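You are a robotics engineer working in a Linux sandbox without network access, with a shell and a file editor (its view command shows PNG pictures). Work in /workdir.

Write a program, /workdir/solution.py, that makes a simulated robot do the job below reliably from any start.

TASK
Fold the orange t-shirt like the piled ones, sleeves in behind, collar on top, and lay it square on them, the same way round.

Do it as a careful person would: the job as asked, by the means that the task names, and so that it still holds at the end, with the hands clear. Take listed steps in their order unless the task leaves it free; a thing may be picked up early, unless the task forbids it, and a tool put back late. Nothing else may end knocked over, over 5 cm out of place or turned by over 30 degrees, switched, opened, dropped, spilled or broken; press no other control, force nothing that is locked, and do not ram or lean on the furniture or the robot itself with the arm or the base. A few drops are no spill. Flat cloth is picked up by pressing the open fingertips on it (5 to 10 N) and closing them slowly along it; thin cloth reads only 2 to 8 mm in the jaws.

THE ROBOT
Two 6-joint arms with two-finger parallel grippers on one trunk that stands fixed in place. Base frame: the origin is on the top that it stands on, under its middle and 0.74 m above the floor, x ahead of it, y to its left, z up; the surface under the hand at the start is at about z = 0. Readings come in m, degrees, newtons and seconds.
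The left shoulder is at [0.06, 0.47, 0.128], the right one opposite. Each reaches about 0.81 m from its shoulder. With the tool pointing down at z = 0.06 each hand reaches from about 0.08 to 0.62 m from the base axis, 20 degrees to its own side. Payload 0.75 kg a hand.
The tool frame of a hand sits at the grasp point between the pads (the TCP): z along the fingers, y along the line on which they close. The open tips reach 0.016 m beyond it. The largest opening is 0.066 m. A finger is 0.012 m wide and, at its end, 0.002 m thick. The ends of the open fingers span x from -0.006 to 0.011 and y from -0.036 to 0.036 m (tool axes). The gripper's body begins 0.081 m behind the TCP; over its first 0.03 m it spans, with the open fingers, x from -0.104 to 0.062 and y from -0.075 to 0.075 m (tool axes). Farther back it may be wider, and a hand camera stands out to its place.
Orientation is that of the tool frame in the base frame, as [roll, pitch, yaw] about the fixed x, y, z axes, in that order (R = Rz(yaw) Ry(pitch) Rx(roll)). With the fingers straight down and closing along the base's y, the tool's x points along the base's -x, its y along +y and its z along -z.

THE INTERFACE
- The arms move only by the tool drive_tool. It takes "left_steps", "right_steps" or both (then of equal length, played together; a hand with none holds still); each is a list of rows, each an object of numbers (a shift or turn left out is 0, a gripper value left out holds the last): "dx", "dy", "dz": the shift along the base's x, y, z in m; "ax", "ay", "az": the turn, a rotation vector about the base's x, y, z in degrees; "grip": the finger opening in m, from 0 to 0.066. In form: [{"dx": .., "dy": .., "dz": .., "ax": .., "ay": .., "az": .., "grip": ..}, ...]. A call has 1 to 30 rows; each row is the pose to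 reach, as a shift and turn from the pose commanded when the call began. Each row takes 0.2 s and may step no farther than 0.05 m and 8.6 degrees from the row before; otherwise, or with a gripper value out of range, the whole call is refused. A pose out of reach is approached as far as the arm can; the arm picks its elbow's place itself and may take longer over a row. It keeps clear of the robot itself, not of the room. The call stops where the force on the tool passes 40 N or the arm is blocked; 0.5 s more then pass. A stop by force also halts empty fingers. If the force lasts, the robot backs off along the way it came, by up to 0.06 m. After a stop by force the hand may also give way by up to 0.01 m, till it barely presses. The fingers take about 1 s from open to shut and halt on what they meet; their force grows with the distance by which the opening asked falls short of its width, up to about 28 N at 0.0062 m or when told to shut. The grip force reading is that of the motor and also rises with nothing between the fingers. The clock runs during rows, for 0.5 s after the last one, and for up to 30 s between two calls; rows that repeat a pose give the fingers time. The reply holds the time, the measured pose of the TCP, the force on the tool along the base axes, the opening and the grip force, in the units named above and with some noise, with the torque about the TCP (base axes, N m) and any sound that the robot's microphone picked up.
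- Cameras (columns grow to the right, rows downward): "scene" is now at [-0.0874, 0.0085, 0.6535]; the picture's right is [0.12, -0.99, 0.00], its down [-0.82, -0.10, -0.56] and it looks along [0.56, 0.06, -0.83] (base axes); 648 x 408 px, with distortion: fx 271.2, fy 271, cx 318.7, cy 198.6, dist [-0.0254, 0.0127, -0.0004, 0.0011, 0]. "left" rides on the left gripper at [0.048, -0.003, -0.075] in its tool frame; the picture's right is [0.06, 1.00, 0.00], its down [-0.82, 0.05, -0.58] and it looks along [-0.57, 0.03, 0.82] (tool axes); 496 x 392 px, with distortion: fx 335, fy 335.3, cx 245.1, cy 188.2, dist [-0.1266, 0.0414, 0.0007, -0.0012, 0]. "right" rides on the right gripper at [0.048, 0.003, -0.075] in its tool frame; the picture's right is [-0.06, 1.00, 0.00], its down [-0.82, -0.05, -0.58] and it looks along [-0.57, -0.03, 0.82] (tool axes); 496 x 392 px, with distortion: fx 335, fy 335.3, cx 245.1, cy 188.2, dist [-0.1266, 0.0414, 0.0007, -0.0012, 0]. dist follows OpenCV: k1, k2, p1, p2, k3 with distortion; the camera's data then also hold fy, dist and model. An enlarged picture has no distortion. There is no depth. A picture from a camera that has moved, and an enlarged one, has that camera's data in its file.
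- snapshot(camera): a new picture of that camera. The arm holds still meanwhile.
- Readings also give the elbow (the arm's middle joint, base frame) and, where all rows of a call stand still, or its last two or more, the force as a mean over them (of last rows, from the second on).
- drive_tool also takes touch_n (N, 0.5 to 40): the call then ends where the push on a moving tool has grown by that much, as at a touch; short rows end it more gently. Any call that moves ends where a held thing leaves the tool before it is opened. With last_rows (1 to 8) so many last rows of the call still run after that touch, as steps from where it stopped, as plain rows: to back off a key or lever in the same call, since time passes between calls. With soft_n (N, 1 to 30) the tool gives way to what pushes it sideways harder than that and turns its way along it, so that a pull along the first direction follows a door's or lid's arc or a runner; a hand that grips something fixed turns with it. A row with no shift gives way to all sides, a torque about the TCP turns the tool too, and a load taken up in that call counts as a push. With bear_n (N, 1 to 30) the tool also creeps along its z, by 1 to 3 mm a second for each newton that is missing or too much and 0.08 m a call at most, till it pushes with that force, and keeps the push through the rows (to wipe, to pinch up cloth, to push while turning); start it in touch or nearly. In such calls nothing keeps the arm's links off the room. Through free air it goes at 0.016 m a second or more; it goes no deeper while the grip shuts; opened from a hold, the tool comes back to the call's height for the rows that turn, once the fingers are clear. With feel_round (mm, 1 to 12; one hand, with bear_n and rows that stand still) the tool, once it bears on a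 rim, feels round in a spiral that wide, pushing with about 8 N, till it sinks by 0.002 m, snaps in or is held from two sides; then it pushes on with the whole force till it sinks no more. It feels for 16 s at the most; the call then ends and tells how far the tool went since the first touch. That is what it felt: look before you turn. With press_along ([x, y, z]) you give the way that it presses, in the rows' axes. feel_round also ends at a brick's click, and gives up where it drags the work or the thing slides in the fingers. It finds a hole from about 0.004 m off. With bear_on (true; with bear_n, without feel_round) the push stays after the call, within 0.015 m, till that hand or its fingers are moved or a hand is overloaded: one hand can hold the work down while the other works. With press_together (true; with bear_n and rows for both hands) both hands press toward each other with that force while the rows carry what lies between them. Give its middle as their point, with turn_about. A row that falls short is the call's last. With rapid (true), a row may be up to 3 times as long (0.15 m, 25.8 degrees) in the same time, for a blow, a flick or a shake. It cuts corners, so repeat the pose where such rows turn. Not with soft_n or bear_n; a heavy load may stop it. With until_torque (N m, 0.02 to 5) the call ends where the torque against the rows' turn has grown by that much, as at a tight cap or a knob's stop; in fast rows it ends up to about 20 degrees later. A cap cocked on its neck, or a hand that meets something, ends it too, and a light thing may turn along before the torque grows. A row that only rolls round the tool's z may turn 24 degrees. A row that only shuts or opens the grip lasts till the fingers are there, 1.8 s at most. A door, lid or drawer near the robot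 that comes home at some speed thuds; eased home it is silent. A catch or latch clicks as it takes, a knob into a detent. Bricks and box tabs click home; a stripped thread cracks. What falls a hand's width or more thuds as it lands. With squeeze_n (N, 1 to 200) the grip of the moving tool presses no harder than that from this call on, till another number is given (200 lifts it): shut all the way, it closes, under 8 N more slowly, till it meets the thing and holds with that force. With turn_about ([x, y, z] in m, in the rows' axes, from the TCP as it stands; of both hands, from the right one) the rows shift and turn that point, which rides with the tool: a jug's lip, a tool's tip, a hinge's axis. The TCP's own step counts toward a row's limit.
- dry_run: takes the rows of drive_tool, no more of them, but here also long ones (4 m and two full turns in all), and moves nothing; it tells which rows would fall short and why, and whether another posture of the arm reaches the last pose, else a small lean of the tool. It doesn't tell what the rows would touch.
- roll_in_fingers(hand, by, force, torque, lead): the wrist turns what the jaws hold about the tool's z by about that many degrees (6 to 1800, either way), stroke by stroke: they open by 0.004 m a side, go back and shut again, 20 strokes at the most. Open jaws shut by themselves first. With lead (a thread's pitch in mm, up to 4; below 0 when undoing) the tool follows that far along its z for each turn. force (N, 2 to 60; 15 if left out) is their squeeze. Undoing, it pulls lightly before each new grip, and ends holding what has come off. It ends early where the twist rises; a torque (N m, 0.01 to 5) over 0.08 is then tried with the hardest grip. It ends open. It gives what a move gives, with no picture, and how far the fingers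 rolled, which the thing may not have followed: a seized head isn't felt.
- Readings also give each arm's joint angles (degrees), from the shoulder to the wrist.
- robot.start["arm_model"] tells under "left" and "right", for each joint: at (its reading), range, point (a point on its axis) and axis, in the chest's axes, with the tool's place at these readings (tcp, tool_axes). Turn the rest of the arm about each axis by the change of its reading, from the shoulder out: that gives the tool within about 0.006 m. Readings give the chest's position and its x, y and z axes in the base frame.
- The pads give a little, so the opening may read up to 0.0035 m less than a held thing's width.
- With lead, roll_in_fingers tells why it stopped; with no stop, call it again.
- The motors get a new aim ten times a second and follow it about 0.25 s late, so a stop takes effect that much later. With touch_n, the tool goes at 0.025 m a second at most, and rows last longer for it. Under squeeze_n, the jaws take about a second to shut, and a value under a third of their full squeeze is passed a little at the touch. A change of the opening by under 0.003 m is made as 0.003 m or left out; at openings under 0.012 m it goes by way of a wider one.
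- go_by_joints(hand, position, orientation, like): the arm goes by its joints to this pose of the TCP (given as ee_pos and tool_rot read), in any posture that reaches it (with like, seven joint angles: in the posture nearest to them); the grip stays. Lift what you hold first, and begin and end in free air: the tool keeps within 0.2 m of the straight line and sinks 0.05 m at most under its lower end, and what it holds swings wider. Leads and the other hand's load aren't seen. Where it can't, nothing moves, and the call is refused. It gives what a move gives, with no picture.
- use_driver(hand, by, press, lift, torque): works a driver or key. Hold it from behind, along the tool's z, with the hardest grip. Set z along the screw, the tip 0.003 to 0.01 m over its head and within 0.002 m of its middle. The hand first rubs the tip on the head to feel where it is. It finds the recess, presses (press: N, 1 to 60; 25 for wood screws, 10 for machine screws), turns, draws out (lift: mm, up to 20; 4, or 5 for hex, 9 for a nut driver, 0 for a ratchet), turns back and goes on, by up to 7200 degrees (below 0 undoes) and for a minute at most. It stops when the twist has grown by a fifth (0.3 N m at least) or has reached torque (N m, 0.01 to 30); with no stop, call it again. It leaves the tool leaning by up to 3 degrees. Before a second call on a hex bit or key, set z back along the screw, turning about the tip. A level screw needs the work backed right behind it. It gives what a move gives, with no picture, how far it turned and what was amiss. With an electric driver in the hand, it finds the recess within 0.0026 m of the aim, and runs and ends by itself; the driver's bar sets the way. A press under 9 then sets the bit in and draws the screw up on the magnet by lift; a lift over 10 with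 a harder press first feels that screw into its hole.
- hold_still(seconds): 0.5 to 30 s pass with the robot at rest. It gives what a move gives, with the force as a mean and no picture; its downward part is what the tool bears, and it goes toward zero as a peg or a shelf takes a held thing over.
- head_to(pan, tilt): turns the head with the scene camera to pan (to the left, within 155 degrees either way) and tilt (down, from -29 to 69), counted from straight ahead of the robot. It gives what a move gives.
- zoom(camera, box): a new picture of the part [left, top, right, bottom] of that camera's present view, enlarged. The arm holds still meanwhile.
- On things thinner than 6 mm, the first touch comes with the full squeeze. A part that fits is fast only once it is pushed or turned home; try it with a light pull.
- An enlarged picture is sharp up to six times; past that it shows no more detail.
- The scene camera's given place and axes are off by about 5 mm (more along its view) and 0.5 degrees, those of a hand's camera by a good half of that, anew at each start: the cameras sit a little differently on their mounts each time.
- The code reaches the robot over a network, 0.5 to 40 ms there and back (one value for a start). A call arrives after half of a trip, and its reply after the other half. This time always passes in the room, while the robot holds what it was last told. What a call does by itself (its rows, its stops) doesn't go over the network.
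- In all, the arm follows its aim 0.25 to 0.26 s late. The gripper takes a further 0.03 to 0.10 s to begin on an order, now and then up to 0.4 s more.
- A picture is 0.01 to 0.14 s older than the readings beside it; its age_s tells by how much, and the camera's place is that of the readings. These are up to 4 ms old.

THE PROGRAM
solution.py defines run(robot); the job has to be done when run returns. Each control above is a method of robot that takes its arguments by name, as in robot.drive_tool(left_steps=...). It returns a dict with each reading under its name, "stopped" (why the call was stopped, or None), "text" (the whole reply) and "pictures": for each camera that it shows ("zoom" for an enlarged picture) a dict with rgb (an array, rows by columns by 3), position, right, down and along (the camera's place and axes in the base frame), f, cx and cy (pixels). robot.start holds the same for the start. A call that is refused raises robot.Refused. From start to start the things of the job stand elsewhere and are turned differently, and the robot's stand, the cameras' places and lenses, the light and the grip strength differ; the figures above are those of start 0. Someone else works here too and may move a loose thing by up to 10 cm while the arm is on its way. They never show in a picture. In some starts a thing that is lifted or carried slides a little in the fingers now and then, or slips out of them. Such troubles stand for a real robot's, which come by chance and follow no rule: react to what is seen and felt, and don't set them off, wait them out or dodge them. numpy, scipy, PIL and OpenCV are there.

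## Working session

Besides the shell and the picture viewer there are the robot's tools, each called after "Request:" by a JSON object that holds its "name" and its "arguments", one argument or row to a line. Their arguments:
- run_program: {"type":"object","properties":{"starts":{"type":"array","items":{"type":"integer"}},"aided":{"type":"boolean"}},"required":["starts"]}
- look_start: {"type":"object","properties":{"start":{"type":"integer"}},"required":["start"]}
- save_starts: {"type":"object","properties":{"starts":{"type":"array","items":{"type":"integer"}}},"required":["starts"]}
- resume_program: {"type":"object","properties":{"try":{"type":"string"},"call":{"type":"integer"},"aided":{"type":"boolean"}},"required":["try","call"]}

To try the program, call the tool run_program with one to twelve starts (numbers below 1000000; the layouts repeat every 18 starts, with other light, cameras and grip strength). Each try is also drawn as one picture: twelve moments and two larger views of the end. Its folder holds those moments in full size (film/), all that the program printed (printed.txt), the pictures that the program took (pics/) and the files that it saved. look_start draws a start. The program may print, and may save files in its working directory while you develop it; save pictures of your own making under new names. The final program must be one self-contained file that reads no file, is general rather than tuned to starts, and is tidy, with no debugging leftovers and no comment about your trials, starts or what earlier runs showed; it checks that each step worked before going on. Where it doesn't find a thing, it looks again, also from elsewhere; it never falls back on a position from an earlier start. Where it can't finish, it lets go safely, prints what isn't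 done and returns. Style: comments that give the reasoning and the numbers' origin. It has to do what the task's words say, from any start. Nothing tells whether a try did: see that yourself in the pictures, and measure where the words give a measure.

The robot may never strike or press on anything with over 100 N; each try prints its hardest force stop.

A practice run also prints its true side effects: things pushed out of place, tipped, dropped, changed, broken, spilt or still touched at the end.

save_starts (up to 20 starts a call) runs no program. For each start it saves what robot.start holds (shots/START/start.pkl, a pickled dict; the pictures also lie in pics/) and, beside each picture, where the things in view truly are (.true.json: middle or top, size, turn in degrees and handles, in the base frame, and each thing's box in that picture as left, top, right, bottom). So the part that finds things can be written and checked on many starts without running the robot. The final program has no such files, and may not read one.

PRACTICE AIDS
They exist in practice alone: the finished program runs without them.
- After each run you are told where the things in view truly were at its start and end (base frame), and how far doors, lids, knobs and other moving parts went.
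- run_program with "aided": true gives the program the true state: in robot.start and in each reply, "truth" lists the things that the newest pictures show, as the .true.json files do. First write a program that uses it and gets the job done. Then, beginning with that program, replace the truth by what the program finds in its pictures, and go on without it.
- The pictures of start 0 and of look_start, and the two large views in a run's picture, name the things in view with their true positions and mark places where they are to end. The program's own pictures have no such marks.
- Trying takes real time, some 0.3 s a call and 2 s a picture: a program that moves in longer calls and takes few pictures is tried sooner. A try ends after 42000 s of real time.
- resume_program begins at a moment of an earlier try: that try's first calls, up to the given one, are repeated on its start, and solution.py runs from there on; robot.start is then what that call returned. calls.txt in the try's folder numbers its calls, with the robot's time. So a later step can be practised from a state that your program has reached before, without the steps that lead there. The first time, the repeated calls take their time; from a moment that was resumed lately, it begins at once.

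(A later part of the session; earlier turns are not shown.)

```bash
        frame, share = fit_outline(LOOSE, plan.rim(mask), range(-60, 61, 30), plan.xy[mask].mean(0))
        note('loose', frame, share)
        if share < 0.7:
            raise Failed('the loose shirt cannot be made out')
        return frame

    def shape(self, collar_about, z=0.006, straight=1.0):
        shape = Shape(*self.shirt(z), collar_about, straight)
        note(shape)
        if hasattr(self.robot, 'report'):
            self.robot.report()
        return shape

    def unmoved(self):
        """Just before a touch: has cloth appeared beside the thing last measured, where the table was bare?"""
        before, mask = self.sight
        distance = ndimage.distance_transform_edt(~mask) * before.step
        bare = before.seen & (ndimage.distance_transform_edt(~before.cloth) * before.step > 0.008) & (distance < 0.1)
        new = ndimage.binary_opening(Plan(self.picture(), before.z).cloth & bare, iterations=1)
        if new.sum() * before.step ** 2 > 0.0012:
            note('  MOVED', new.sum() * before.step ** 2)
            raise Again('things keep being moved')

    # ------------------------------------------------------------ handling

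    def park(self, hands=HANDS):
        """Hands up and over their own shoulders, out of the scene camera's view of the table."""
        arms = self.arms
        rise = {h: arms.pose(h, at(arms.tip(h), max(arms.tip(h)[2], 0.12)), arms.rot(h), (1, 1)) for h in hands}
        away = {h: (np.array([0.24, 0.56 if h == 'left' else -0.56, 0.3]), pointing(0)) for h in hands}
        arms.follow([rise, away], speed=0.24)

    def bear(self, hands, force, rows=5):
        """Creep down until the fingers press with about that force."""
        arms = self.arms
        for _ in range(3):
            arms.still(hands, [{}] * rows, bear_n=force, press_along=PRESS_DOWN)
            if all(0.5 * force < arms.push(h) < force + 6 for h in hands):
                return
            rows = 3

    def slide(self, now, goal, spots, top=0.012, spread=0.0):
        """Press on the cloth at spots (in now) and slide it over the smooth table to goal, drawing the hands apart by spread."""
        arms = self.arms
        poses = lambda z: {h: arms.pose(h, at(now.world(spots[h]), z), pointing(now.angle), (1, 1)) for h in spots}
        arms.follow([poses(top + 0.045)], speed=0.24, grip=0.012)
        self.unmoved()
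        arms.follow([poses(top - 0.002)])
        self.bear(spots, 3, 6)
        held = {h: now.local(arms.tip(h)) for h in spots}
        apart = {h: spread / 2 * unit(azimuth(held[h] - np.mean(list(held.values()), 0))) for h in spots}
        path = []
        for f in (0.25, 0.5, 0.75, 1):
            frame = now.toward(goal, f)
            path.append({h: arms.pose(h, at(frame.world(held[h] + min(1, 2 * f) * apart[h]), arms.tip(h)[2]), pointing(frame.angle), (1, 1))
                         for h in spots})
        arms.follow(path, speed=0.15, bear_n=3, press_along=PRESS_DOWN)
        self.park()

    @staticmethod
    def viewing(xy, z, rot):
        """Where the fingertips stand, at height z, for the hand's camera to have xy between them in its picture."""
        eye, ray = rot.apply([0.048, 0, -0.075 - TIP]), rot.apply([-0.45, 0, 0.89])
        ahead = (eye - ray * (z + eye[2]) / ray[2])[:2]
        return at(xy - ahead * min(1.0, 0.05 / max(np.linalg.norm(ahead), 1e-6)), z)

    def aim(self, grips, opening):
        """Find each grip's edge with the hand's own camera, from two heights; returns the places and turns for the fingertips.

        The hand truly points some degrees off its reading. That makes the edge seem to shift between the two pictures, taken 0.1 apart
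        along the fingers, and so the shift tells the tilt to take out.
        """
        arms = self.arms
        centre = lambda g: g.point + (opening / 2 - g.deep) * g.out
        probe = lambda g: g.point - (0.0 if g.end is None else 0.012 * g.end)
        rot = {h: arms.touching(h, centre(g), leaned(g.wish, g.tilt, azimuth(-g.out))) for h, g in grips.items()}
        view = lambda h: self.viewing(centre(grips[h]), 0.04, rot[h])
        arms.follow([{h: arms.pose(h, view(h) - 0.1 * rot[h].apply(UP), rot[h], (1, 1)) for h in grips}], speed=0.24, grip=0.066)
        far = {}
        for h, g in grips.items():
            plan = self.close_up(h, g.point)
            along = None if g.end is None else plan.edge(g.point - 0.04 * g.out, g.end, 0.06, 0.08)
            if along is not None and abs(along - g.margin) > 0.012:
                g.point = g.point + (along - g.margin) * g.end
            far[h] = plan.edge(probe(g), g.out, 0.065, 0.06)
            g.point = g.point + (far[h] or 0.0) * g.out
            note('  far', h, along and round(along, 4), far[h] and round(far[h], 4))
        arms.follow([{h: tcp(view(h), rot[h]) for h in grips}], speed=0.24)
        poses = {}
        for h, g in grips.items():
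            plan = self.close_up(h, g.point)
            near = plan.edge(probe(g), g.out, 0.035, 0.04)
            if near is None and far[h] is None:
                raise Again('the edge of the cloth is not where it was seen')
            slope = 0.0 if None in (near, far[h]) else float(np.clip(-near / 0.1, -0.12, 0.12))
            g.point = g.point + (near or 0.0) * g.out
            along = None if g.end is None else plan.edge(g.point - (g.deep - 0.008) * g.out, g.end, 0.02, 0.06)
            if along is not None:
                g.point = g.point + (along - g.margin) * g.end
            note('  aim', h, 'near', near and round(near, 4), 'tilt', round(np.degrees(slope), 1), 'along', along and round(along, 4))
            poses[h] = (centre(g) - 0.036 * slope * g.out, leaned(rot[h], np.degrees(slope), azimuth(g.out)))
        return poses

    def grasp(self, grips):
        arms, force = self.arms, P['press']
        # After a miss: first a deeper bite, then less tilt, then more.
        for deeper, steeper in ((0, 0), (0.006, 0), (0, -3), (0.004, 6)):
            for g in grips.values():
                g.deep, g.tilt = g.deep + deeper, g.tilt + steeper
            opening = max(g.deep for g in grips.values()) + 0.014
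            poses = self.aim(grips, opening)
            down = lambda z: [{h: tcp(at(xy, z + opening / 2 * np.radians(grips[h].tilt)), rot) for h, (xy, rot) in poses.items()}]
            arms.follow(down(0.03), speed=0.1, grip=opening)
            arms.follow(down(0.003), speed=0.1)
            self.bear(grips, force, 4)
            for h in grips:
                self.picture(h)
            if arms.still(grips, [{'grip': 0.0}], bear_n=force, press_along=PRESS_DOWN):
                arms.still(grips, [{'grip': 0.0}])
            for h in grips:
                self.picture(h)
            # Thin cloth reads 2 mm or more.
            grips = {h: g for h, g in grips.items() if arms.width(h) < 0.0008}
            if not grips:
                return
            note('  MISSED', list(grips))
            arms.follow([arms.shifted(grips, 0.04 * UP)])
        raise Again('the fingers do not get hold of the cloth')

    def pinch(self, hand, spot, yaw):
        """Pinch up the two layers of a sleeve, lightly, so that the panels beneath stay behind."""
        arms, force = self.arms, 2.0
        rot = arms.touching(hand, spot, pointing(yaw))
        arms.follow([{hand: tcp(at(spot, 0.05), rot)}], speed=0.24, grip=0.04)
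        self.unmoved()
        # One layer reads about 2 mm, two read 2.5 to 4.7 mm. One is made do with in the end.
        for least in (0.0024, 0.0024, 0.001, 0.001):
            arms.follow([{hand: tcp(at(spot, 0.013), rot)}], speed=0.1)
            self.bear([hand], force, 6)
            if arms.still([hand], [{'grip': 0.0}]):
                arms.still([hand], [{'grip': 0.0}])
            self.picture(hand)
            note('  pinch', force, arms.width(hand))
            if least < arms.width(hand) < 0.0047:
                return
            force = force + 1 if arms.width(hand) < 0.004 else max(1.0, force - 1)
            arms.still([hand], [{'grip': 0.04}])
            arms.follow([arms.shifted([hand], 0.02 * UP)])
        raise Again('the fingers do not get hold of the sleeve')

    def carry(self, path, speed=0.2):
        arms = self.arms
        # A stop with the cloth still in the fingers is passing: the last stop is made for once more.
        for stops in (path, path[-1:]):
            stopped = arms.follow(stops, speed=speed)
            if any(arms.width(h) < 0.0008 for h in path[0]):
                raise Again('the cloth slipped out of the fingers')
            if not stopped:
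                return
        raise Again(stopped)

    def release(self, hands, sweep=None):
        """Let go. With sweep, the half-open fingers first leave toward the cloth's edge, which strokes the bite out flat."""
        arms = self.arms
        arms.still(hands, [{'grip': 0.035 if sweep is None else 0.02}])
        if sweep is None:
            arms.follow([{h: arms.pose(h, arms.tip(h) - arms.rot(h).apply(0.05 * UP) + 0.02 * UP, arms.rot(h), (1, 1)) for h in hands}], grip=0.035)
        else:
            arms.follow([arms.shifted(hands, sweep)], speed=0.1)
            arms.follow([arms.shifted(hands, 0.06 * UP)], grip=0.035)
        self.park(hands)

    def widths(self, line, low, high, stations):
        """The width of the cloth as a straight line over y in line, from its edges near x = low and high; None if too few show."""
        plan = Plan(self.picture(), 0.008)
        sides = []
        for x, sign in ((low, -1), (high, 1)):
            found = [(y, plan.edge(line.world((x, y)), sign * line.x, 0.06, 0.09)) for y in stations]
            found = np.array([(y, x + sign * beyond) for y, beyond in found if beyond is not None])
            note('  side', np.round(found.T, 3).tolist())
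            if len(found) < len(stations) / 2:
                return None
            sides.append(fit_line(*found.T))
        return sides[1] - sides[0]

    # ------------------------------------------------------------ moving the pile

    def shove(self, length, bend):
        """Push the pile along one arc with the open fingers flat against its side."""
        arms, way = self.arms, np.sign(length)
        start = (*self.pile.origin, self.pile.angle)
        pile = lambda travel: Frame(arc(start, travel, bend)[:2], arc(start, travel, bend)[2])
        # The fingers are 0.006 thick on that side.
        spot = lambda travel, gap: pile(travel).world((lever(length, bend), -way * (PILE_HALF[1] + 0.006 + gap)))
        stretch = lambda hand, xy: np.linalg.norm(xy - arms.shoulder[hand][:2])
        # A hand that leans out to reach would hang its body on the pile, so there the left one pushes first, fingertips leading.
        hand = 'left' if way < 0 and stretch('right', spot(0, 0.04)) > 0.58 else 'right'
        # Long pushes are cut, so that their errors can be measured and made good.
        travel = length if abs(length) < 0.3 else way * min(0.28, 0.6 * abs(length))
        while hand == 'left' and stretch(hand, spot(travel, 0)) > 0.68 and abs(travel) > 0.04:
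            travel -= way * 0.01

        def pose(travel, gap, z):
            yaw = pile(travel).angle + way * 90
            return {hand: arms.pose(hand, at(spot(travel, gap), z), leaned(pointing(yaw), 10, yaw), (3, 1))}
        note('  shove', hand, length, round(bend, 2), 'to', pile(travel))
        arms.follow([pose(0, 0.04, 0.14)], speed=0.24, grip=0.066)
        self.unmoved()
        self.picture(hand)
        for gap in (0.04, 0.07, 0.1):
            arms.follow([pose(0, gap, 0.1), pose(0, gap, 0.006)], speed=0.2, grip=0.066)
            self.bear([hand], 4)
            # On the table the fingertips read under 0.012; higher, they stand on something.
            if arms.tip(hand)[2] < 0.014:
                break
            arms.follow([arms.shifted([hand], 0.08 * UP)])
        else:
            raise Again('no room beside the pile')
        z = arms.tip(hand)[2]
        arms.follow([pose(f * travel, 0, z) for f in np.linspace(0, 1, 6)], speed=0.1, bear_n=4, press_along=PRESS_DOWN)
        self.pile = pile(travel)
        arms.follow([arms.shifted([hand], at(-0.025 * way * self.pile.y, 0.012)), arms.shifted([hand], at(-0.035 * way * self.pile.y, 0.13))])
        self.park([hand])

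    def move_pile(self, miss, at_worst=1.0):
        """Push the pile until miss is under 1; after six pushes, under at_worst will do."""
        for pushes in range(9):
            pile = self.find_pile()
            if miss(*pile.origin, pile.angle) < (1.0 if pushes < 6 else at_worst):
                return
            if pushes < 8:
                self.shove(*plan_push(pile, miss, self.arms.shoulder['right']))
                self.home = self.home or pile
        raise Failed('the pile does not go where it is pushed')

    # ------------------------------------------------------------ the steps

    def make_room(self):
        """Bring the loose shirt to where both hands reach its right end, and the pile out of the way of its hem."""
        self.find_pile()
        goal = Frame((0.30, 0.02), -19)
        for distance, angle in ((0.015, 4), (0.04, 9), (0.05, 12)):
            loose = self.loose_shirt()
            if loose.near(goal, distance, angle):
                break
            # Both spots lie where all three panels overlap.
            self.slide(loose, goal, {'left': (0.037, 0.38), 'right': (0.035, 0.019)})
        # The hem will lie at y = -0.33, and the gripper that holds it reaches 0.05 farther.
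        if self.pile.world(PILED)[:, 1].max() > -0.365:
            self.move_pile(around(Frame((self.pile.origin[0], -0.56), self.pile.angle), 0.045, 20))

    def first_side(self):
        """Hang the shirt by its right sleeve and hem corner, lay it out on its front and fold the held side in over its back."""
        arms, s = self.arms, P['s']
        loose = self.loose_shirt()
        # The sleeve's upper edge leaves the shoulder at -59 degrees. Held a little way along it, the sleeve later falls flat.
        sleeve = Frame(loose.origin, loose.angle - 59)
        self.pinch('left', sleeve.world((s, 0.02)), sleeve.angle + 90)
        # Lifting the sleeve bares the hem's corner.
        self.carry([arms.shifted(['left'], 0.06 * UP), {'left': (arms.pos('left') + [0, 0.12 + 0.9 * s, 0.15 + 0.4 * s], pointing(-40))}])
        self.grasp({'right': Grip(loose.world((0.045, -0.094)), unit(loose.angle - 96), pointing(loose.angle - 6), unit(loose.angle - 6))})
        # The fold is to run along x = 0.165, clear of the arms' plates; flap is how much cloth lies between it and each hand.
        fold, flap = 0.165, {'left': 0.055 + 0.83 * s, 'right': 0.08}
        y = {'left': 0.296 - 0.3 * s, 'right': -0.3 + 0.25 * s}
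        more = dict.fromkeys(HANDS, 0.0)

        def tips(x, z, lean, slack=0.0, droop=0.0):
            """Hands with the hem's corner at x from the fold and height z; the longer flap goes on from there, leaning toward the robot."""
            onward = np.array([-np.sin(np.radians(lean)), 0, np.cos(np.radians(lean))])
            return {h: arms.pose(h, np.array([fold + x + more[h], y[h] * (1 - slack), z]) + (flap[h] - flap['right'] - droop * (h == 'left')) * onward,
                                 pointing(-90), (1, 5)) for h in HANDS}
        droop = P['droop']
        self.carry([arms.shifted(HANDS, 0.05 * UP), tips(0.17, 0.27, 0, 0.17), tips(0.22, 0.40, 0, 0, droop / 2), tips(0.32, 0.54, 0, 0, droop),
                    tips(0.413, 0.581, 0, 0, droop)])
        self.robot.head_to(pan=0, tilt=25)
        self.picture()
        self.robot.head_to(pan=0, tilt=50)
        # Down and back at 45 degrees lays the hanging cloth out; then the flap goes up and over.
        self.carry([tips(0.378, 0.49, 5, 0, droop), tips(0.056, 0.203, 25), tips(-0.018, 0.14, 30)])
        self.picture()
        self.carry([tips(0.0, 0.084, -5), tips(0.048, 0.05, -52), tips(0.06, 0.022, -90)])
        # The body is 0.497 wide and is to end 0.28 wide, so one fold leaves 0.388. A fold moves by half of what the hand does.
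        width = self.widths(Frame((fold, 0), 0), 0.0, P['first'], np.arange(0.0, -0.29, -0.02))
        for h in HANDS:
            more[h] = 0.025 if width is None else float(np.clip(2 * (np.polyval(width, y[h]) - P['first']), 0, 0.07))
        note('  more', more, width)
        self.carry([tips(0.06, 0.018, -90)], 0.12)
        self.picture()
        self.release(HANDS)

    def smooth(self):
        """Draw out a ridge across the shirt, which shows as missing length, and tuck in the near sleeve if it sticks out."""
        arms = self.arms
        shape = self.shape(90, straight=0.33)
        for _ in range(2):
            if shape.length > SHIRT_LENGTH - 0.014 or shape.length < 0.58:
                break
            x = shape.collar[0]
            self.slide(shape.frame, shape.frame, {'left': (x + 0.04, shape.collar[1] - 0.05), 'right': (x + 0.02, shape.foot + 0.05)}, 0.006,
                       SHIRT_LENGTH + 0.02 - shape.length)
            shape = self.shape(90, straight=0.33)
        if shape.length < 0.64 or shape.area < 0.235:
            raise Failed('the shirt does not lie flat')
        y, low, _ = shape.profile(1)
        lower = (y > y[0] + 0.04) & (y < y[0] + 0.36)
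        fold = shape.high[0] * y + np.median((low - shape.high[0] * y)[lower])
        beyond = ndimage.uniform_filter1d(fold - low, 3) * (y > y[0] + 0.36)
        note('  sleeve sticks out', beyond.max(), 'at', shape.collar[1] - y[np.argmax(beyond)])
        if beyond.max() > 0.025:
            k = int(np.median(np.flatnonzero(beyond > 0.5 * beyond.max())))
            out, wish = -shape.outward(1), pointing(shape.frame.angle - 90)
            base = shape.frame.world((fold[k], y[k]))
            self.grasp({'left': Grip(base + beyond[k] * out, out, wish, deep=float(np.clip(beyond[k] - 0.018, 0.014, 0.022)))})
            base = base + ((arms.tip('left')[:2] - base) @ shape.frame.y) * shape.frame.y
            tip = lambda x, z: {'left': arms.pose('left', at(base - x * out, z), wish)}
            self.carry([tip(-0.5 * beyond[k], 0.04), tip(0.012, 0.05), tip(0.036, 0.042), tip(0.05, 0.025)])
            self.release(['left'])

    def second_side(self):
        """Fold the far side in, held by the sleeve's upper edge and the hem's corner."""
        arms, top, hem = self.arms, 'left', 'right'
        shape = self.shape(90, straight=0.33)
        if shape.width(shape.foot + 0.05) < 0.34:
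            raise Failed('the far side does not lie spread')
        frame = shape.frame
        x, _, head = shape.profile(0)
        station = min(shape.collar[0] + P['far_u'], x[-1] - 0.025)
        near = np.abs(x - station + 0.01) < 0.025
        edge = np.polyfit(x[near], head[near], 1)
        out = frame.angle + np.clip(90 + np.degrees(np.arctan(edge[0])), 45, 65)
        yaws = {top: out - 90, hem: frame.angle + 90}
        self.grasp({top: Grip(frame.world((station, np.polyval(edge, station))), unit(out), pointing(yaws[top])),
                    hem: Grip(shape.edge_point(1, shape.corner(1) + 0.018), shape.outward(1), pointing(yaws[hem]), -frame.y)})
        # The width aimed at is the pile's; at the shoulder it gives way by half to keeping the collar in the middle.
        y = shape.collar[1] - 0.04
        aim = {top: (shape.collar[0] - shape.side(-1, y)) / 2 + 0.204, hem: 0.28}
        ends = frame.world([(shape.side(-1, y) + aim[top], y), (shape.side(-1, shape.foot) + aim[hem], shape.foot)])
        line = Frame(ends[0], azimuth(ends[0] - ends[1]) - 90)
        held = {h: line.local(arms.tip(h)) for h in HANDS}
        # Folding mirrors the sleeve's slanting edge in the fold line, and its hand turns along.
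        turn = {top: 2 * wrap(line.angle - out) * P['far_turn'], hem: 0.0}
        pull = {top: P['top_pull'], hem: 0.87}
        note('  flap', held, turn, aim)
        more = dict.fromkeys(HANDS, 0.0)

        def tips(across, up, part):
            """Hands at those shares of their flap's width from the fold line and above the table, part of the way through their turn."""
            place = lambda h: line.world((across * held[h][0] * (pull[h] if across < 0 else 1) - more[h], held[h][1]))
            return {h: arms.pose(h, at(place(h), 0.018 + up * held[h][0]), pointing(yaws[h] + part * turn[h]), (1, 1)) for h in HANDS}
        self.carry([tips(0.95, 0.15, 0.05), tips(0.55, 0.55, 0.25), tips(0, 0.8, 0.5), tips(-0.35, 0.45, 0.75), tips(-0.6, 0.13, 1)])
        # The flap is stopped short, as it can be drawn farther but not pushed back. The fold's loop spreads 0.004 when let go.
        width = self.widths(line, -0.28, 0.0, np.arange(-0.06, -0.62, -0.03))
        for h, y in ((top, -0.06), (hem, -0.6)):
            excess = 0.15 * held[h][0] if width is None else np.polyval(width, y) + 0.004 - aim[h]
            more[h] = float(np.clip(2 * excess, 0, 0.6 * held[h][0]))
        note('  more', more, width)
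        self.carry([tips(-0.6, 0, 1)])
        self.release(HANDS)

    def line_up(self):
        """Slide the strip to the left, until both hands reach its hem."""
        goal = Frame((0.305, -0.035), -4)
        for distance, angle in ((0.02, 4), (0.045, 8), (0.06, 10)):
            shape = self.shape(90)
            if shape.width(0) > 0.33:
                raise Failed('the sides are not folded in')
            now = Frame(shape.frame.world(((shape.side(1, shape.foot) + shape.side(-1, shape.foot)) / 2, shape.foot)), shape.frame.angle)
            if now.near(goal, distance, angle):
                return
            self.slide(now, goal, {'left': (0, shape.length - 0.12), 'right': (0, 0.05)}, 0.012, float(np.clip(SHIRT_LENGTH - shape.length, 0.005, 0.03)))

    @staticmethod
    def collar_line(plan, frame, guess, stations, reach):
        """The x in frame of the collar's tips, from the shirt's upper edge at those stations; None if too little of it shows."""
        found = [plan.edge(frame.world((guess - np.interp(abs(u), *HEAD.T), u)), frame.x, reach, reach) for u in stations]
        found = [f for f in found if f is not None]
        note('  collar line', round(guess, 3), np.round(found, 3))
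        return guess + np.median(found) if len(found) >= 3 else None

    def halve(self):
        """Fold the hem up to just below the shoulders."""
        arms = self.arms
        shape = self.shape(86)
        if shape.length < 0.58:
            raise Failed('the shirt does not lie at full length')
        along, wish, grips = shape.frame.y, pointing(shape.frame.angle), {}
        for h, sign in zip(HANDS, (-1, 1)):
            y = shape.corner(sign)
            grips[h] = Grip(shape.frame.world((shape.side(sign, y + 0.04) - sign * 0.022, y)), -along, wish, shape.outward(sign), 0.022, P['hem_deep'], 9)
        self.grasp(grips)
        frame = Frame((arms.tip('left') + arms.tip('right')) / 2, azimuth(along))
        side = {h: frame.local(arms.tip(h))[1] for h in HANDS}
        tips = lambda x, z, stiff=(1, 3): {h: arms.pose(h, at(frame.world((x, side[h])), z), wish, stiff) for h in HANDS}
        # Lifting the hem up and to the right tows the collar back into the right hand's reach.
        apex, back = P['apex'], -0.22 - frame.origin[1]
        self.carry([tips(-0.01, 0.05), tips(0.6 * back, 0.5 * apex), tips(back, apex)])
        guess = back + 0.389
        collar = self.collar_line(Plan(self.picture(), 0.006), frame, guess, np.arange(-0.12, 0.121, 0.015), 0.1) or guess
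        goal = collar - P['short']
        self.carry([tips(goal - 0.33, 0.33), tips(goal - 0.16, 0.19, (1, 2)), tips(goal - 0.035, 0.06, (1, 1))])
        seen = [self.collar_line(self.close_up(h, frame.world((collar, side[h]))), frame, collar, side[h] + np.sign(side[h]) * np.arange(-0.06, 0.011, 0.01), 0.04)
                for h in HANDS]
        goal = np.mean([c for c in seen if c is not None] or [collar]) - P['short']
        self.carry([tips(goal, 0.024, (1, 1))], 0.1)
        self.release(HANDS, at(P['hem_sweep'] * along, 0.01))

    def packet(self, collar_about):
        shape = self.shape(collar_about, 0.012)
        if not 0.3 < shape.length < 0.42:
            raise Failed('the shirt is not folded to the size of the pile')
        return shape

    def aside(self):
        """Slide the packet to the left, to leave the middle to the pile."""
        goal = Frame((0.315, 0.262), 13)
        for distance, angle in ((0.02, 4), (0.04, 9), (0.05, 12)):
            frame = self.packet(95).frame
            if frame.near(goal, distance, angle):
                return
            self.slide(frame, goal, {'left': (0.06, 0.095), 'right': (-0.06, -0.12)}, 0.018)

    def fetch(self):
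        self.move_pile(in_reach_of_both, 1.5)

    def place(self):
        """Lift the packet by its folded end and lay it over onto the pile, collar first, which turns its front up."""
        arms = self.arms
        self.find_pile()
        pile = self.top_shirt
        shape = self.packet(103)
        frame, deep, margin = shape.frame, P['deep'], 0.028
        sign = {'left': 1, 'right': -1}
        # The grippers' long sides face each other, so the hands lean apart.
        wish = lambda h, angle, apart: leaned(pointing(angle + 90 + sign[h] * 90), apart, angle + 90 + sign[h] * 90)
        grips = {}
        for h in HANDS:
            y = shape.corner(sign[h])
            grips[h] = Grip(frame.world((shape.side(sign[h], y + 0.04) - sign[h] * margin, y)), -frame.y, wish(h, frame.angle, 0 if h == 'left' else 24),
                            shape.outward(sign[h]), margin, deep, P['fold_tilt'])
        self.grasp(grips)
        start = Frame((arms.tip('left') + arms.tip('right')) / 2, frame.angle)
        span = np.linalg.norm(arms.tip('left') - arms.tip('right'))
        hang = shape.length - deep
        end = Frame(pile.world((PILE_FOOT + deep - P['over'], 0)), pile.angle + 90)

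        def tips(where, y, z, tilt=0.0):
            return {h: arms.pose(h, at(where.world((sign[h] * span / 2, y)), z), leaned(wish(h, where.angle, 12), tilt, where.angle - 90)) for h in HANDS}
        high = hang + PILE_TOP + 0.035
        self.carry([tips(start, 0.01, 0.06), tips(start, 0.07, 0.24), tips(start, 0.1, high)])
        self.picture()
        # The collar is set down a little too far out, so that the last of the laying draws the shirt taut.
        first, last = Frame(start.world((0, 0.1)), start.angle), Frame(end.world((0, -hang - P['beyond'])), end.angle)
        self.carry([tips(first.toward(last, f), 0, high) for f in (0.25, 0.5, 0.75, 1)], 0.15)
        self.picture()
        over = lambda x, z: tips(end, -x, PILE_TOP + z, P['end_tilt'])
        self.pile_top = 0.06
        self.carry([over(hang + P['beyond'] - 0.01, hang + 0.005), over(0.83 * hang, 0.9 * hang), over(0.52 * hang, 0.63 * hang),
                    over(0.2 * hang, 0.31 * hang), over(0.035, 0.06)], 0.12)
        # From here the hands' own cameras see the pile's foot, free of the errors of the arms' readings.
        foot = {}
        for h in HANDS:
            plan = self.close_up(h, pile.world((PILE_FOOT, sign[h] * 0.11)), 0.03)
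            found = [plan.edge(pile.world((PILE_FOOT, sign[h] * v)), -pile.x, 0.03, 0.035) for v in np.arange(0.07, 0.125, 0.01)]
            foot[h] = [f for f in found if f is not None]
        note('  foot', {h: np.round(f, 3) for h, f in foot.items()})
        beyond = np.mean([np.median(f) for f in foot.values() if f] or [0.0]) * P['foot_loop']
        self.carry([over(-beyond, 0.018)], 0.1)
        for h in HANDS:
            self.picture(h)
        self.release(HANDS, at(-P['sweep'] * pile.x, 0.006))

    def restore(self):
        """Push the pile back to where it stood: well within the 0.05 and 30 degrees allowed."""
        if self.home:
            self.move_pile(around(self.home, 0.026, 14), 1.6)

    def let_go(self):
        """Set down whatever is held and take the hands away."""
        arms = self.arms
        holding = [h for h in HANDS if 0.0008 < arms.width(h) < 0.011]
        if holding:
            arms.follow([{h: arms.pose(h, at(arms.tip(h), min(arms.tip(h)[2], 0.1)), arms.rot(h), (1, 1)) for h in holding}], speed=0.15)
        self.release(HANDS)

    def attempt(self, step):
        for left in (2, 1, 0):
            try:
                return step()
            except Again as why:
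                note('AGAIN', step.__name__, why)
                if not left:
                    raise
                self.let_go()


def run(robot):
    job = Job(robot)
    job.park()
    try:
        for step in (job.make_room, job.first_side, job.smooth, job.second_side, job.line_up, job.halve, job.aside, job.fetch, job.place):
            job.attempt(step)
    except Failed as why:
        note(f'Not done: the shirt is not folded and on the pile; {why}.')
        job.let_go()
    if hasattr(robot, 'placed'):
        robot.placed(job)
    try:
        job.attempt(job.restore)
    except Failed as why:
        note(f'Not done: the pile is not back in its place; {why}.')
        job.let_go()
EOF
cat > dev/t3.py <<'EOF'
import sys,time; sys.path.insert(0,'/workdir/dev')
from sol import *
rng=np.random.default_rng(0); plate=np.array([0.06,-0.47])
H={0:(.384,-.595,-9),1:(.39,-.645,19),2:(.435,-.572,2),3:(.464,-.651,10),4:(.497,-.543,-3),5:(.368,-.56,5),6:(.439,-.558,3),7:(.452,-.632,20),8:(.392,-.572,8),9:(.401,-.557,10),10:(.447,-.593,-5),13:(.371,-.637,6),17:(.343,-.626,-19),20:(.35,-.6,20),21:(.5,-.62,-20),22:(.368,-.402,5)}
def go(p,miss,bias):
    out=[]
    for i in range(9):
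        if miss(*p)<1: return p,out
        l,b=plan_push(Frame(p,p[2]),miss,plate); tr=l if abs(l)<0.3 else np.sign(l)*min(0.28,0.6*abs(l))
        q=np.array(arc((p[0],p[1],p[2]+(bias if l>0 else 0)+rng.normal(0,1.5)),tr,b))+rng.normal(0,[0.005,0.006,1.5]); q[1]-=np.sign(l)*0.01
        out.append(f'{tr:.2f}/{b:.1f}'+('!%.0f'%(1000*crowding(q,plate)) if crowding(q,plate)>0.01 else '')); p=q
    return p,out+['FAIL']
for n,h in H.items():
    t=time.time(); p,o=go(np.array(h),in_reach_of_both,4); p2,o2=go(p,around(Frame(h,h[2]),0.026,14),4)
    print(n,h,o,np.round(p,3),'| back',o2,np.round(p2-h,3),'%.1fs'%((time.time()-t)/(len(o)+len(o2))))
EOF
python dev/t3.py
```

```text
0 (0.384, -0.595, -9) ['0.18/0.3', '0.10/-0.6', '0.04/-1.9', '0.12/1.4', '0.04/-0.3', '-0.24/0.3', '0.06/-1.1', '0.10/-1.4', '0.10/0.8', 'FAIL'] [ 0.381 -0.177 12.114] | back ['-0.25/1.1', '-0.18/0.3'] [0.    0.021 2.938] 0.2s
1 (0.39, -0.645, 19) ['0.28/-2.2!39', '0.26/0.8!19', '-0.23/-0.8', '-0.20/0.8', '0.22/0.0', '0.08/-2.2', '0.08/-0.3', '-0.23/0.0', '0.10/-1.7', 'FAIL'] [ 0.403 -0.284  9.574] | back ['-0.16/2.2', '-0.26/-1.9', '0.04/0.0'] [ 0.009 -0.008  2.983] 0.2s
2 (0.435, -0.572, 2) ['0.25/0.3', '-0.18/1.7', '0.20/0.8', '0.04/-1.7', '0.12/0.0', '0.04/-0.8', '-0.06/0.3', '0.04/-1.9'] [ 0.38  -0.17  10.257] | back ['-0.24/0.3', '-0.16/0.0'] [-0.014  0.011  4.21 ] 0.2s
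3 (0.464, -0.651, 10) ['0.14/-0.6', '0.16/-0.8', '0.12/-1.9', '0.04/-1.9', '0.10/0.3'] [ 0.376 -0.177  8.32 ] | back ['-0.10/-0.3', '-0.08/-0.6', '-0.19/-0.6', '-0.14/-0.3'] [2.000e-03 2.000e-03 4.933e+00] 0.2s
4 (0.497, -0.543, -3) ['-0.06/-1.9', '0.24/0.5', '0.20/-0.8', '-0.04/1.1', '0.06/0.3', '-0.06/0.8', '0.06/-0.3', '-0.22/0.5', '0.22/0.0', 'FAIL'] [ 0.373 -0.197 13.091] | back ['-0.16/-1.9', '-0.22/2.2'] [1.000e-03 1.100e-02 8.035e+00] 0.2s
5 (0.368, -0.56, 5) ['0.14/-2.2!17', '0.30/0.8', '-0.24/-0.6', '-0.14/0.8', '0.19/-0.3', '0.08/-1.9', '0.10/0.3', '0.04/-1.4', '-0.28/-0.6', 'FAIL'] [ 0.456 -0.412 26.488] | back ['0.24/-2.2', '-0.10/0.3', '-0.04/1.1', '-0.24/0.3'] [ 7.000e-03  1.200e-02 -9.367e+00] 0.2s
6 (0.439, -0.558, 3) ['0.24/0.3', '0.08/-1.9', '0.08/0.5', '-0.14/0.8', '0.08/-1.9', '0.08/0.8', '0.04/0.8'] [ 0.37  -0.168  5.704] | back ['-0.18/-0.6', '-0.22/0.5'] [2.000e-03 2.000e-03 4.059e+00] 0.2s
7 (0.452, -0.632, 20) ['0.28/-1.4', '0.12/0.0', '0.08/0.8', '0.04/-1.9', '-0.19/0.0', '-0.24/1.9', '0.06/0.8', '0.20/0.3', '0.16/1.1', 'FAIL'] [ 0.364 -0.183 11.946] | back ['-0.08/0.5', '-0.24/-0.3', '-0.18/-0.6'] [-1.300e-02  2.000e-03 -4.739e+00] 0.2s
8 (0.392, -0.572, 8) ['0.14/-2.2', '-0.18/1.9', '0.24/1.1', '0.12/-0.6', '0.10/2.2', '-0.10/0.3', '0.04/-1.4', '0.08/0.0', '-0.18/0.3', 'FAIL'] [ 0.417 -0.338 12.069] | back ['0.16/-2.2', '-0.23/-0.6', '-0.16/-0.6'] [-0.005  0.017 -4.402] 0.2s
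9 (0.401, -0.557, 10) ['0.24/-1.4!19', '0.06/-1.1', '0.10/0.5', '0.04/-1.9', '-0.24/0.3', '-0.26/1.4', '0.14/0.0', '0.22/1.4', '-0.26/1.7', 'FAIL'] [  0.373  -0.554 -15.867] | back ['0.10/1.9', '0.04/1.1', '-0.12/0.0'] [ 0.006  0.017 -0.205] 0.2s
10 (0.447, -0.593, -5) ['0.26/0.8', '0.10/-1.1', '0.08/-1.1', '-0.26/0.8', '0.16/0.0', '0.12/0.5', '-0.19/0.3', '0.10/-2.2', '0.14/1.1', 'FAIL'] [ 0.376 -0.192 13.317] | back ['-0.18/0.0', '-0.24/1.4'] [-8.000e-03  1.000e-03 -1.204e+00] 0.2s
13 (0.371, -0.637, 6) ['0.20/-1.9!21', '0.14/0.0!16', '0.14/1.9', '-0.26/0.5', '0.16/-0.6', '0.06/-1.4', '0.08/0.3', '-0.04/0.8', '0.06/-0.6', 'FAIL'] [ 0.371 -0.175 12.082] | back ['-0.28/1.1', '-0.20/-0.3'] [ 0.017  0.019 -6.47 ] 0.2s
17 (0.343, -0.626, -19) ['0.06/-0.8', '0.16/1.4', '0.26/1.1', '-0.28/0.8', '0.14/0.0', '0.06/-1.9', '0.10/0.5', '-0.26/0.0', '0.12/-2.2', 'FAIL'] [ 0.392 -0.303  0.835] | back ['-0.14/0.5', '-0.20/1.7'] [0.008 0.006 1.546] 0.2s
20 (0.35, -0.6, 20) ['-0.10/2.2', '0.16/-2.2!15', '0.24/0.0!15', '0.18/0.5'] [ 0.368 -0.154  4.192] | back ['-0.14/0.3', '-0.04/-1.4', '-0.28/0.0!28', '-0.12/-0.8', '0.04/-2.2', '-0.06/-2.2', '0.04/2.2', '0.06/1.7', '-0.10/1.4', 'FAIL'] [ 0.031 -0.115  5.601] 0.2s
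21 (0.5, -0.62, -20) ['-0.04/-2.2', '0.26/2.2', '0.16/-1.4', '-0.12/2.2', '0.12/0.5', '0.04/-1.4', '0.08/0.3', '-0.26/0.3', '0.18/-0.6', 'FAIL'] [ 0.398 -0.235  6.14 ] | back ['-0.16/-1.9', '-0.30/1.9', '-0.04/2.2', '0.10/-2.2'] [-0.013  0.005 -0.069] 0.2s
22 (0.368, -0.402, 5) ['-0.24/1.9!22', '0.16/0.5!28', '0.20/0.8', '0.12/0.8'] [ 0.371 -0.16   6.964] | back ['-0.22/0.5', '-0.18/-0.3', '0.16/1.1'] [-3.0000e-03 -2.0000e-03  1.0366e+01] 0.2s
```

```bash
cd /workdir && python - <<'EOF'
import re,glob,numpy as np
num=r'(-?[\d.]+)'
F=r'Frame\(\[\s*'+num+r'\s+'+num+r'\s*\], '+num+r'\)'
for f in sorted(glob.glob('runs/01[12]_*/log.txt')):
    L=open(f).read().split('\n'); pend=None
    for l in L:
        m=re.search('shove '+F+' '+F+r' \[(.*)\] '+num,l)
        if m: pend=m; continue
        m=re.search('^pile '+F+' '+num,l)
        if m and pend:
            a=np.array(pend.groups()[:6],float); b=np.array(m.groups()[:3],float)
            print(f.split('/')[1],pend[7],'off %.3f'%float(pend[8]),'from',a[:3],'goal',a[3:],'err',np.round(b-a[3:],3),'share',m[4][:4]); pend=None
EOF
```

```text
012_start10 0. 1. off 0.056 from [ 0.447 -0.592 -5.1  ] goal [ 0.416 -0.357  5.9  ] err [-1.0e-03 -1.8e-02  5.3e+00] share 1.0
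012_start10 0. 1. off -0.003 from [ 0.415 -0.375 11.2  ] goal [ 0.39  -0.165 15.   ] err [ 1.0e-03 -1.3e-02 -1.4e+00] share 1.0
012_start10 -0. -1. off -0.059 from [ 0.422 -0.199 15.9  ] goal [ 0.436 -0.416  4.3  ] err [0. 0. 0.] share 0.57
012_start10 -0. -1. off -0.032 from [ 0.436 -0.416  4.3  ] goal [ 0.447 -0.593 -5.1  ] err [0. 0. 0.] share 0.45
012_start13 0. 1. off -0.013 from [ 0.371 -0.637  5.8  ] goal [ 0.381 -0.377 10.9  ] err [-0.013 -0.011  5.3  ] share 1.0
012_start13 0. 1. off -0.062 from [ 0.368 -0.388 16.2  ] goal [ 0.39  -0.165 15.   ] err [-0.043 -0.012  4.   ] share 1.0
012_start13 1. 0. off -0.077 from [ 0.347 -0.177 19.   ] goal [ 0.39  -0.165 15.   ] err [-0.038 -0.01   3.4  ] share 1.0
012_start13 1. 0. off -0.073 from [ 0.352 -0.175 18.4  ] goal [ 0.39  -0.165 15.   ] err [-0.038 -0.01   3.4  ] share 1.0
012_start17 0. 1. off 0.061 from [  0.343  -0.626 -18.6  ] goal [ 0.369 -0.372 -2.9  ] err [-6.0e-03 -1.5e-02  6.1e+00] share 1.0
012_start17 0. 1. off -0.012 from [ 0.363 -0.387  3.2  ] goal [ 0.39  -0.165 10.   ] err [-0.048 -0.018  3.2  ] share 1.0
012_start17 1. 0. off -0.020 from [ 0.342 -0.183 13.2  ] goal [ 0.39  -0.165 10.   ] err [-0.026 -0.01   1.5  ] share 0.98
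012_start17 1. 0. off -0.005 from [ 0.364 -0.175 11.5  ] goal [ 0.39  -0.165 10.   ] err [-0.019 -0.008  2.   ] share 0.98
012_start17 -0. -1. off -0.078 from [ 0.393 -0.196 10.8  ] goal [ 0.365 -0.432 -5.4  ] err [0. 0. 0.] share 0.68
012_start17 -0. -1. off -0.039 from [ 0.365 -0.432 -5.4  ] goal [  0.343  -0.626 -18.6  ] err [0. 0. 0.] share 0.56
012_start4 0. 1. off 0.073 from [ 0.499 -0.543 -2.6  ] goal [ 0.439 -0.335  7.1  ] err [ 0.008 -0.015  5.   ] share 1.0
012_start4 0. 1. off 0.021 from [ 0.447 -0.35  12.1  ] goal [ 0.39  -0.165 15.   ] err [ 1.0e-03 -1.4e-02  2.6e+00] share 1.0
012_start5 -0. -1. off -0.013 from [ 0.369 -0.403  5.3  ] goal [ 0.369 -0.543  5.3  ] err [-0.005  0.011 -4.   ] share 0.99
012_start9 0. 1. off -0.015 from [ 0.401 -0.557  9.9  ] goal [ 0.395 -0.341 12.7  ] err [-0.019 -0.01   4.8  ] share 1.0
012_start9 0. 1. off -0.067 from [ 0.376 -0.351 17.5  ] goal [ 0.39  -0.165 15.   ] err [-0.016 -0.008  3.2  ] share 1.0
012_start9 -0. -1. off -0.045 from [ 0.396 -0.185 14.9  ] goal [ 0.399 -0.39  12.1  ] err [-1.0e-03 -1.7e-02 -2.7e+00] share 0.78
012_start9 -0. -1. off -0.020 from [ 0.398 -0.407  9.4  ] goal [ 0.401 -0.557  9.8  ] err [ 0.005 -0.012  0.7  ] share 0.72
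```

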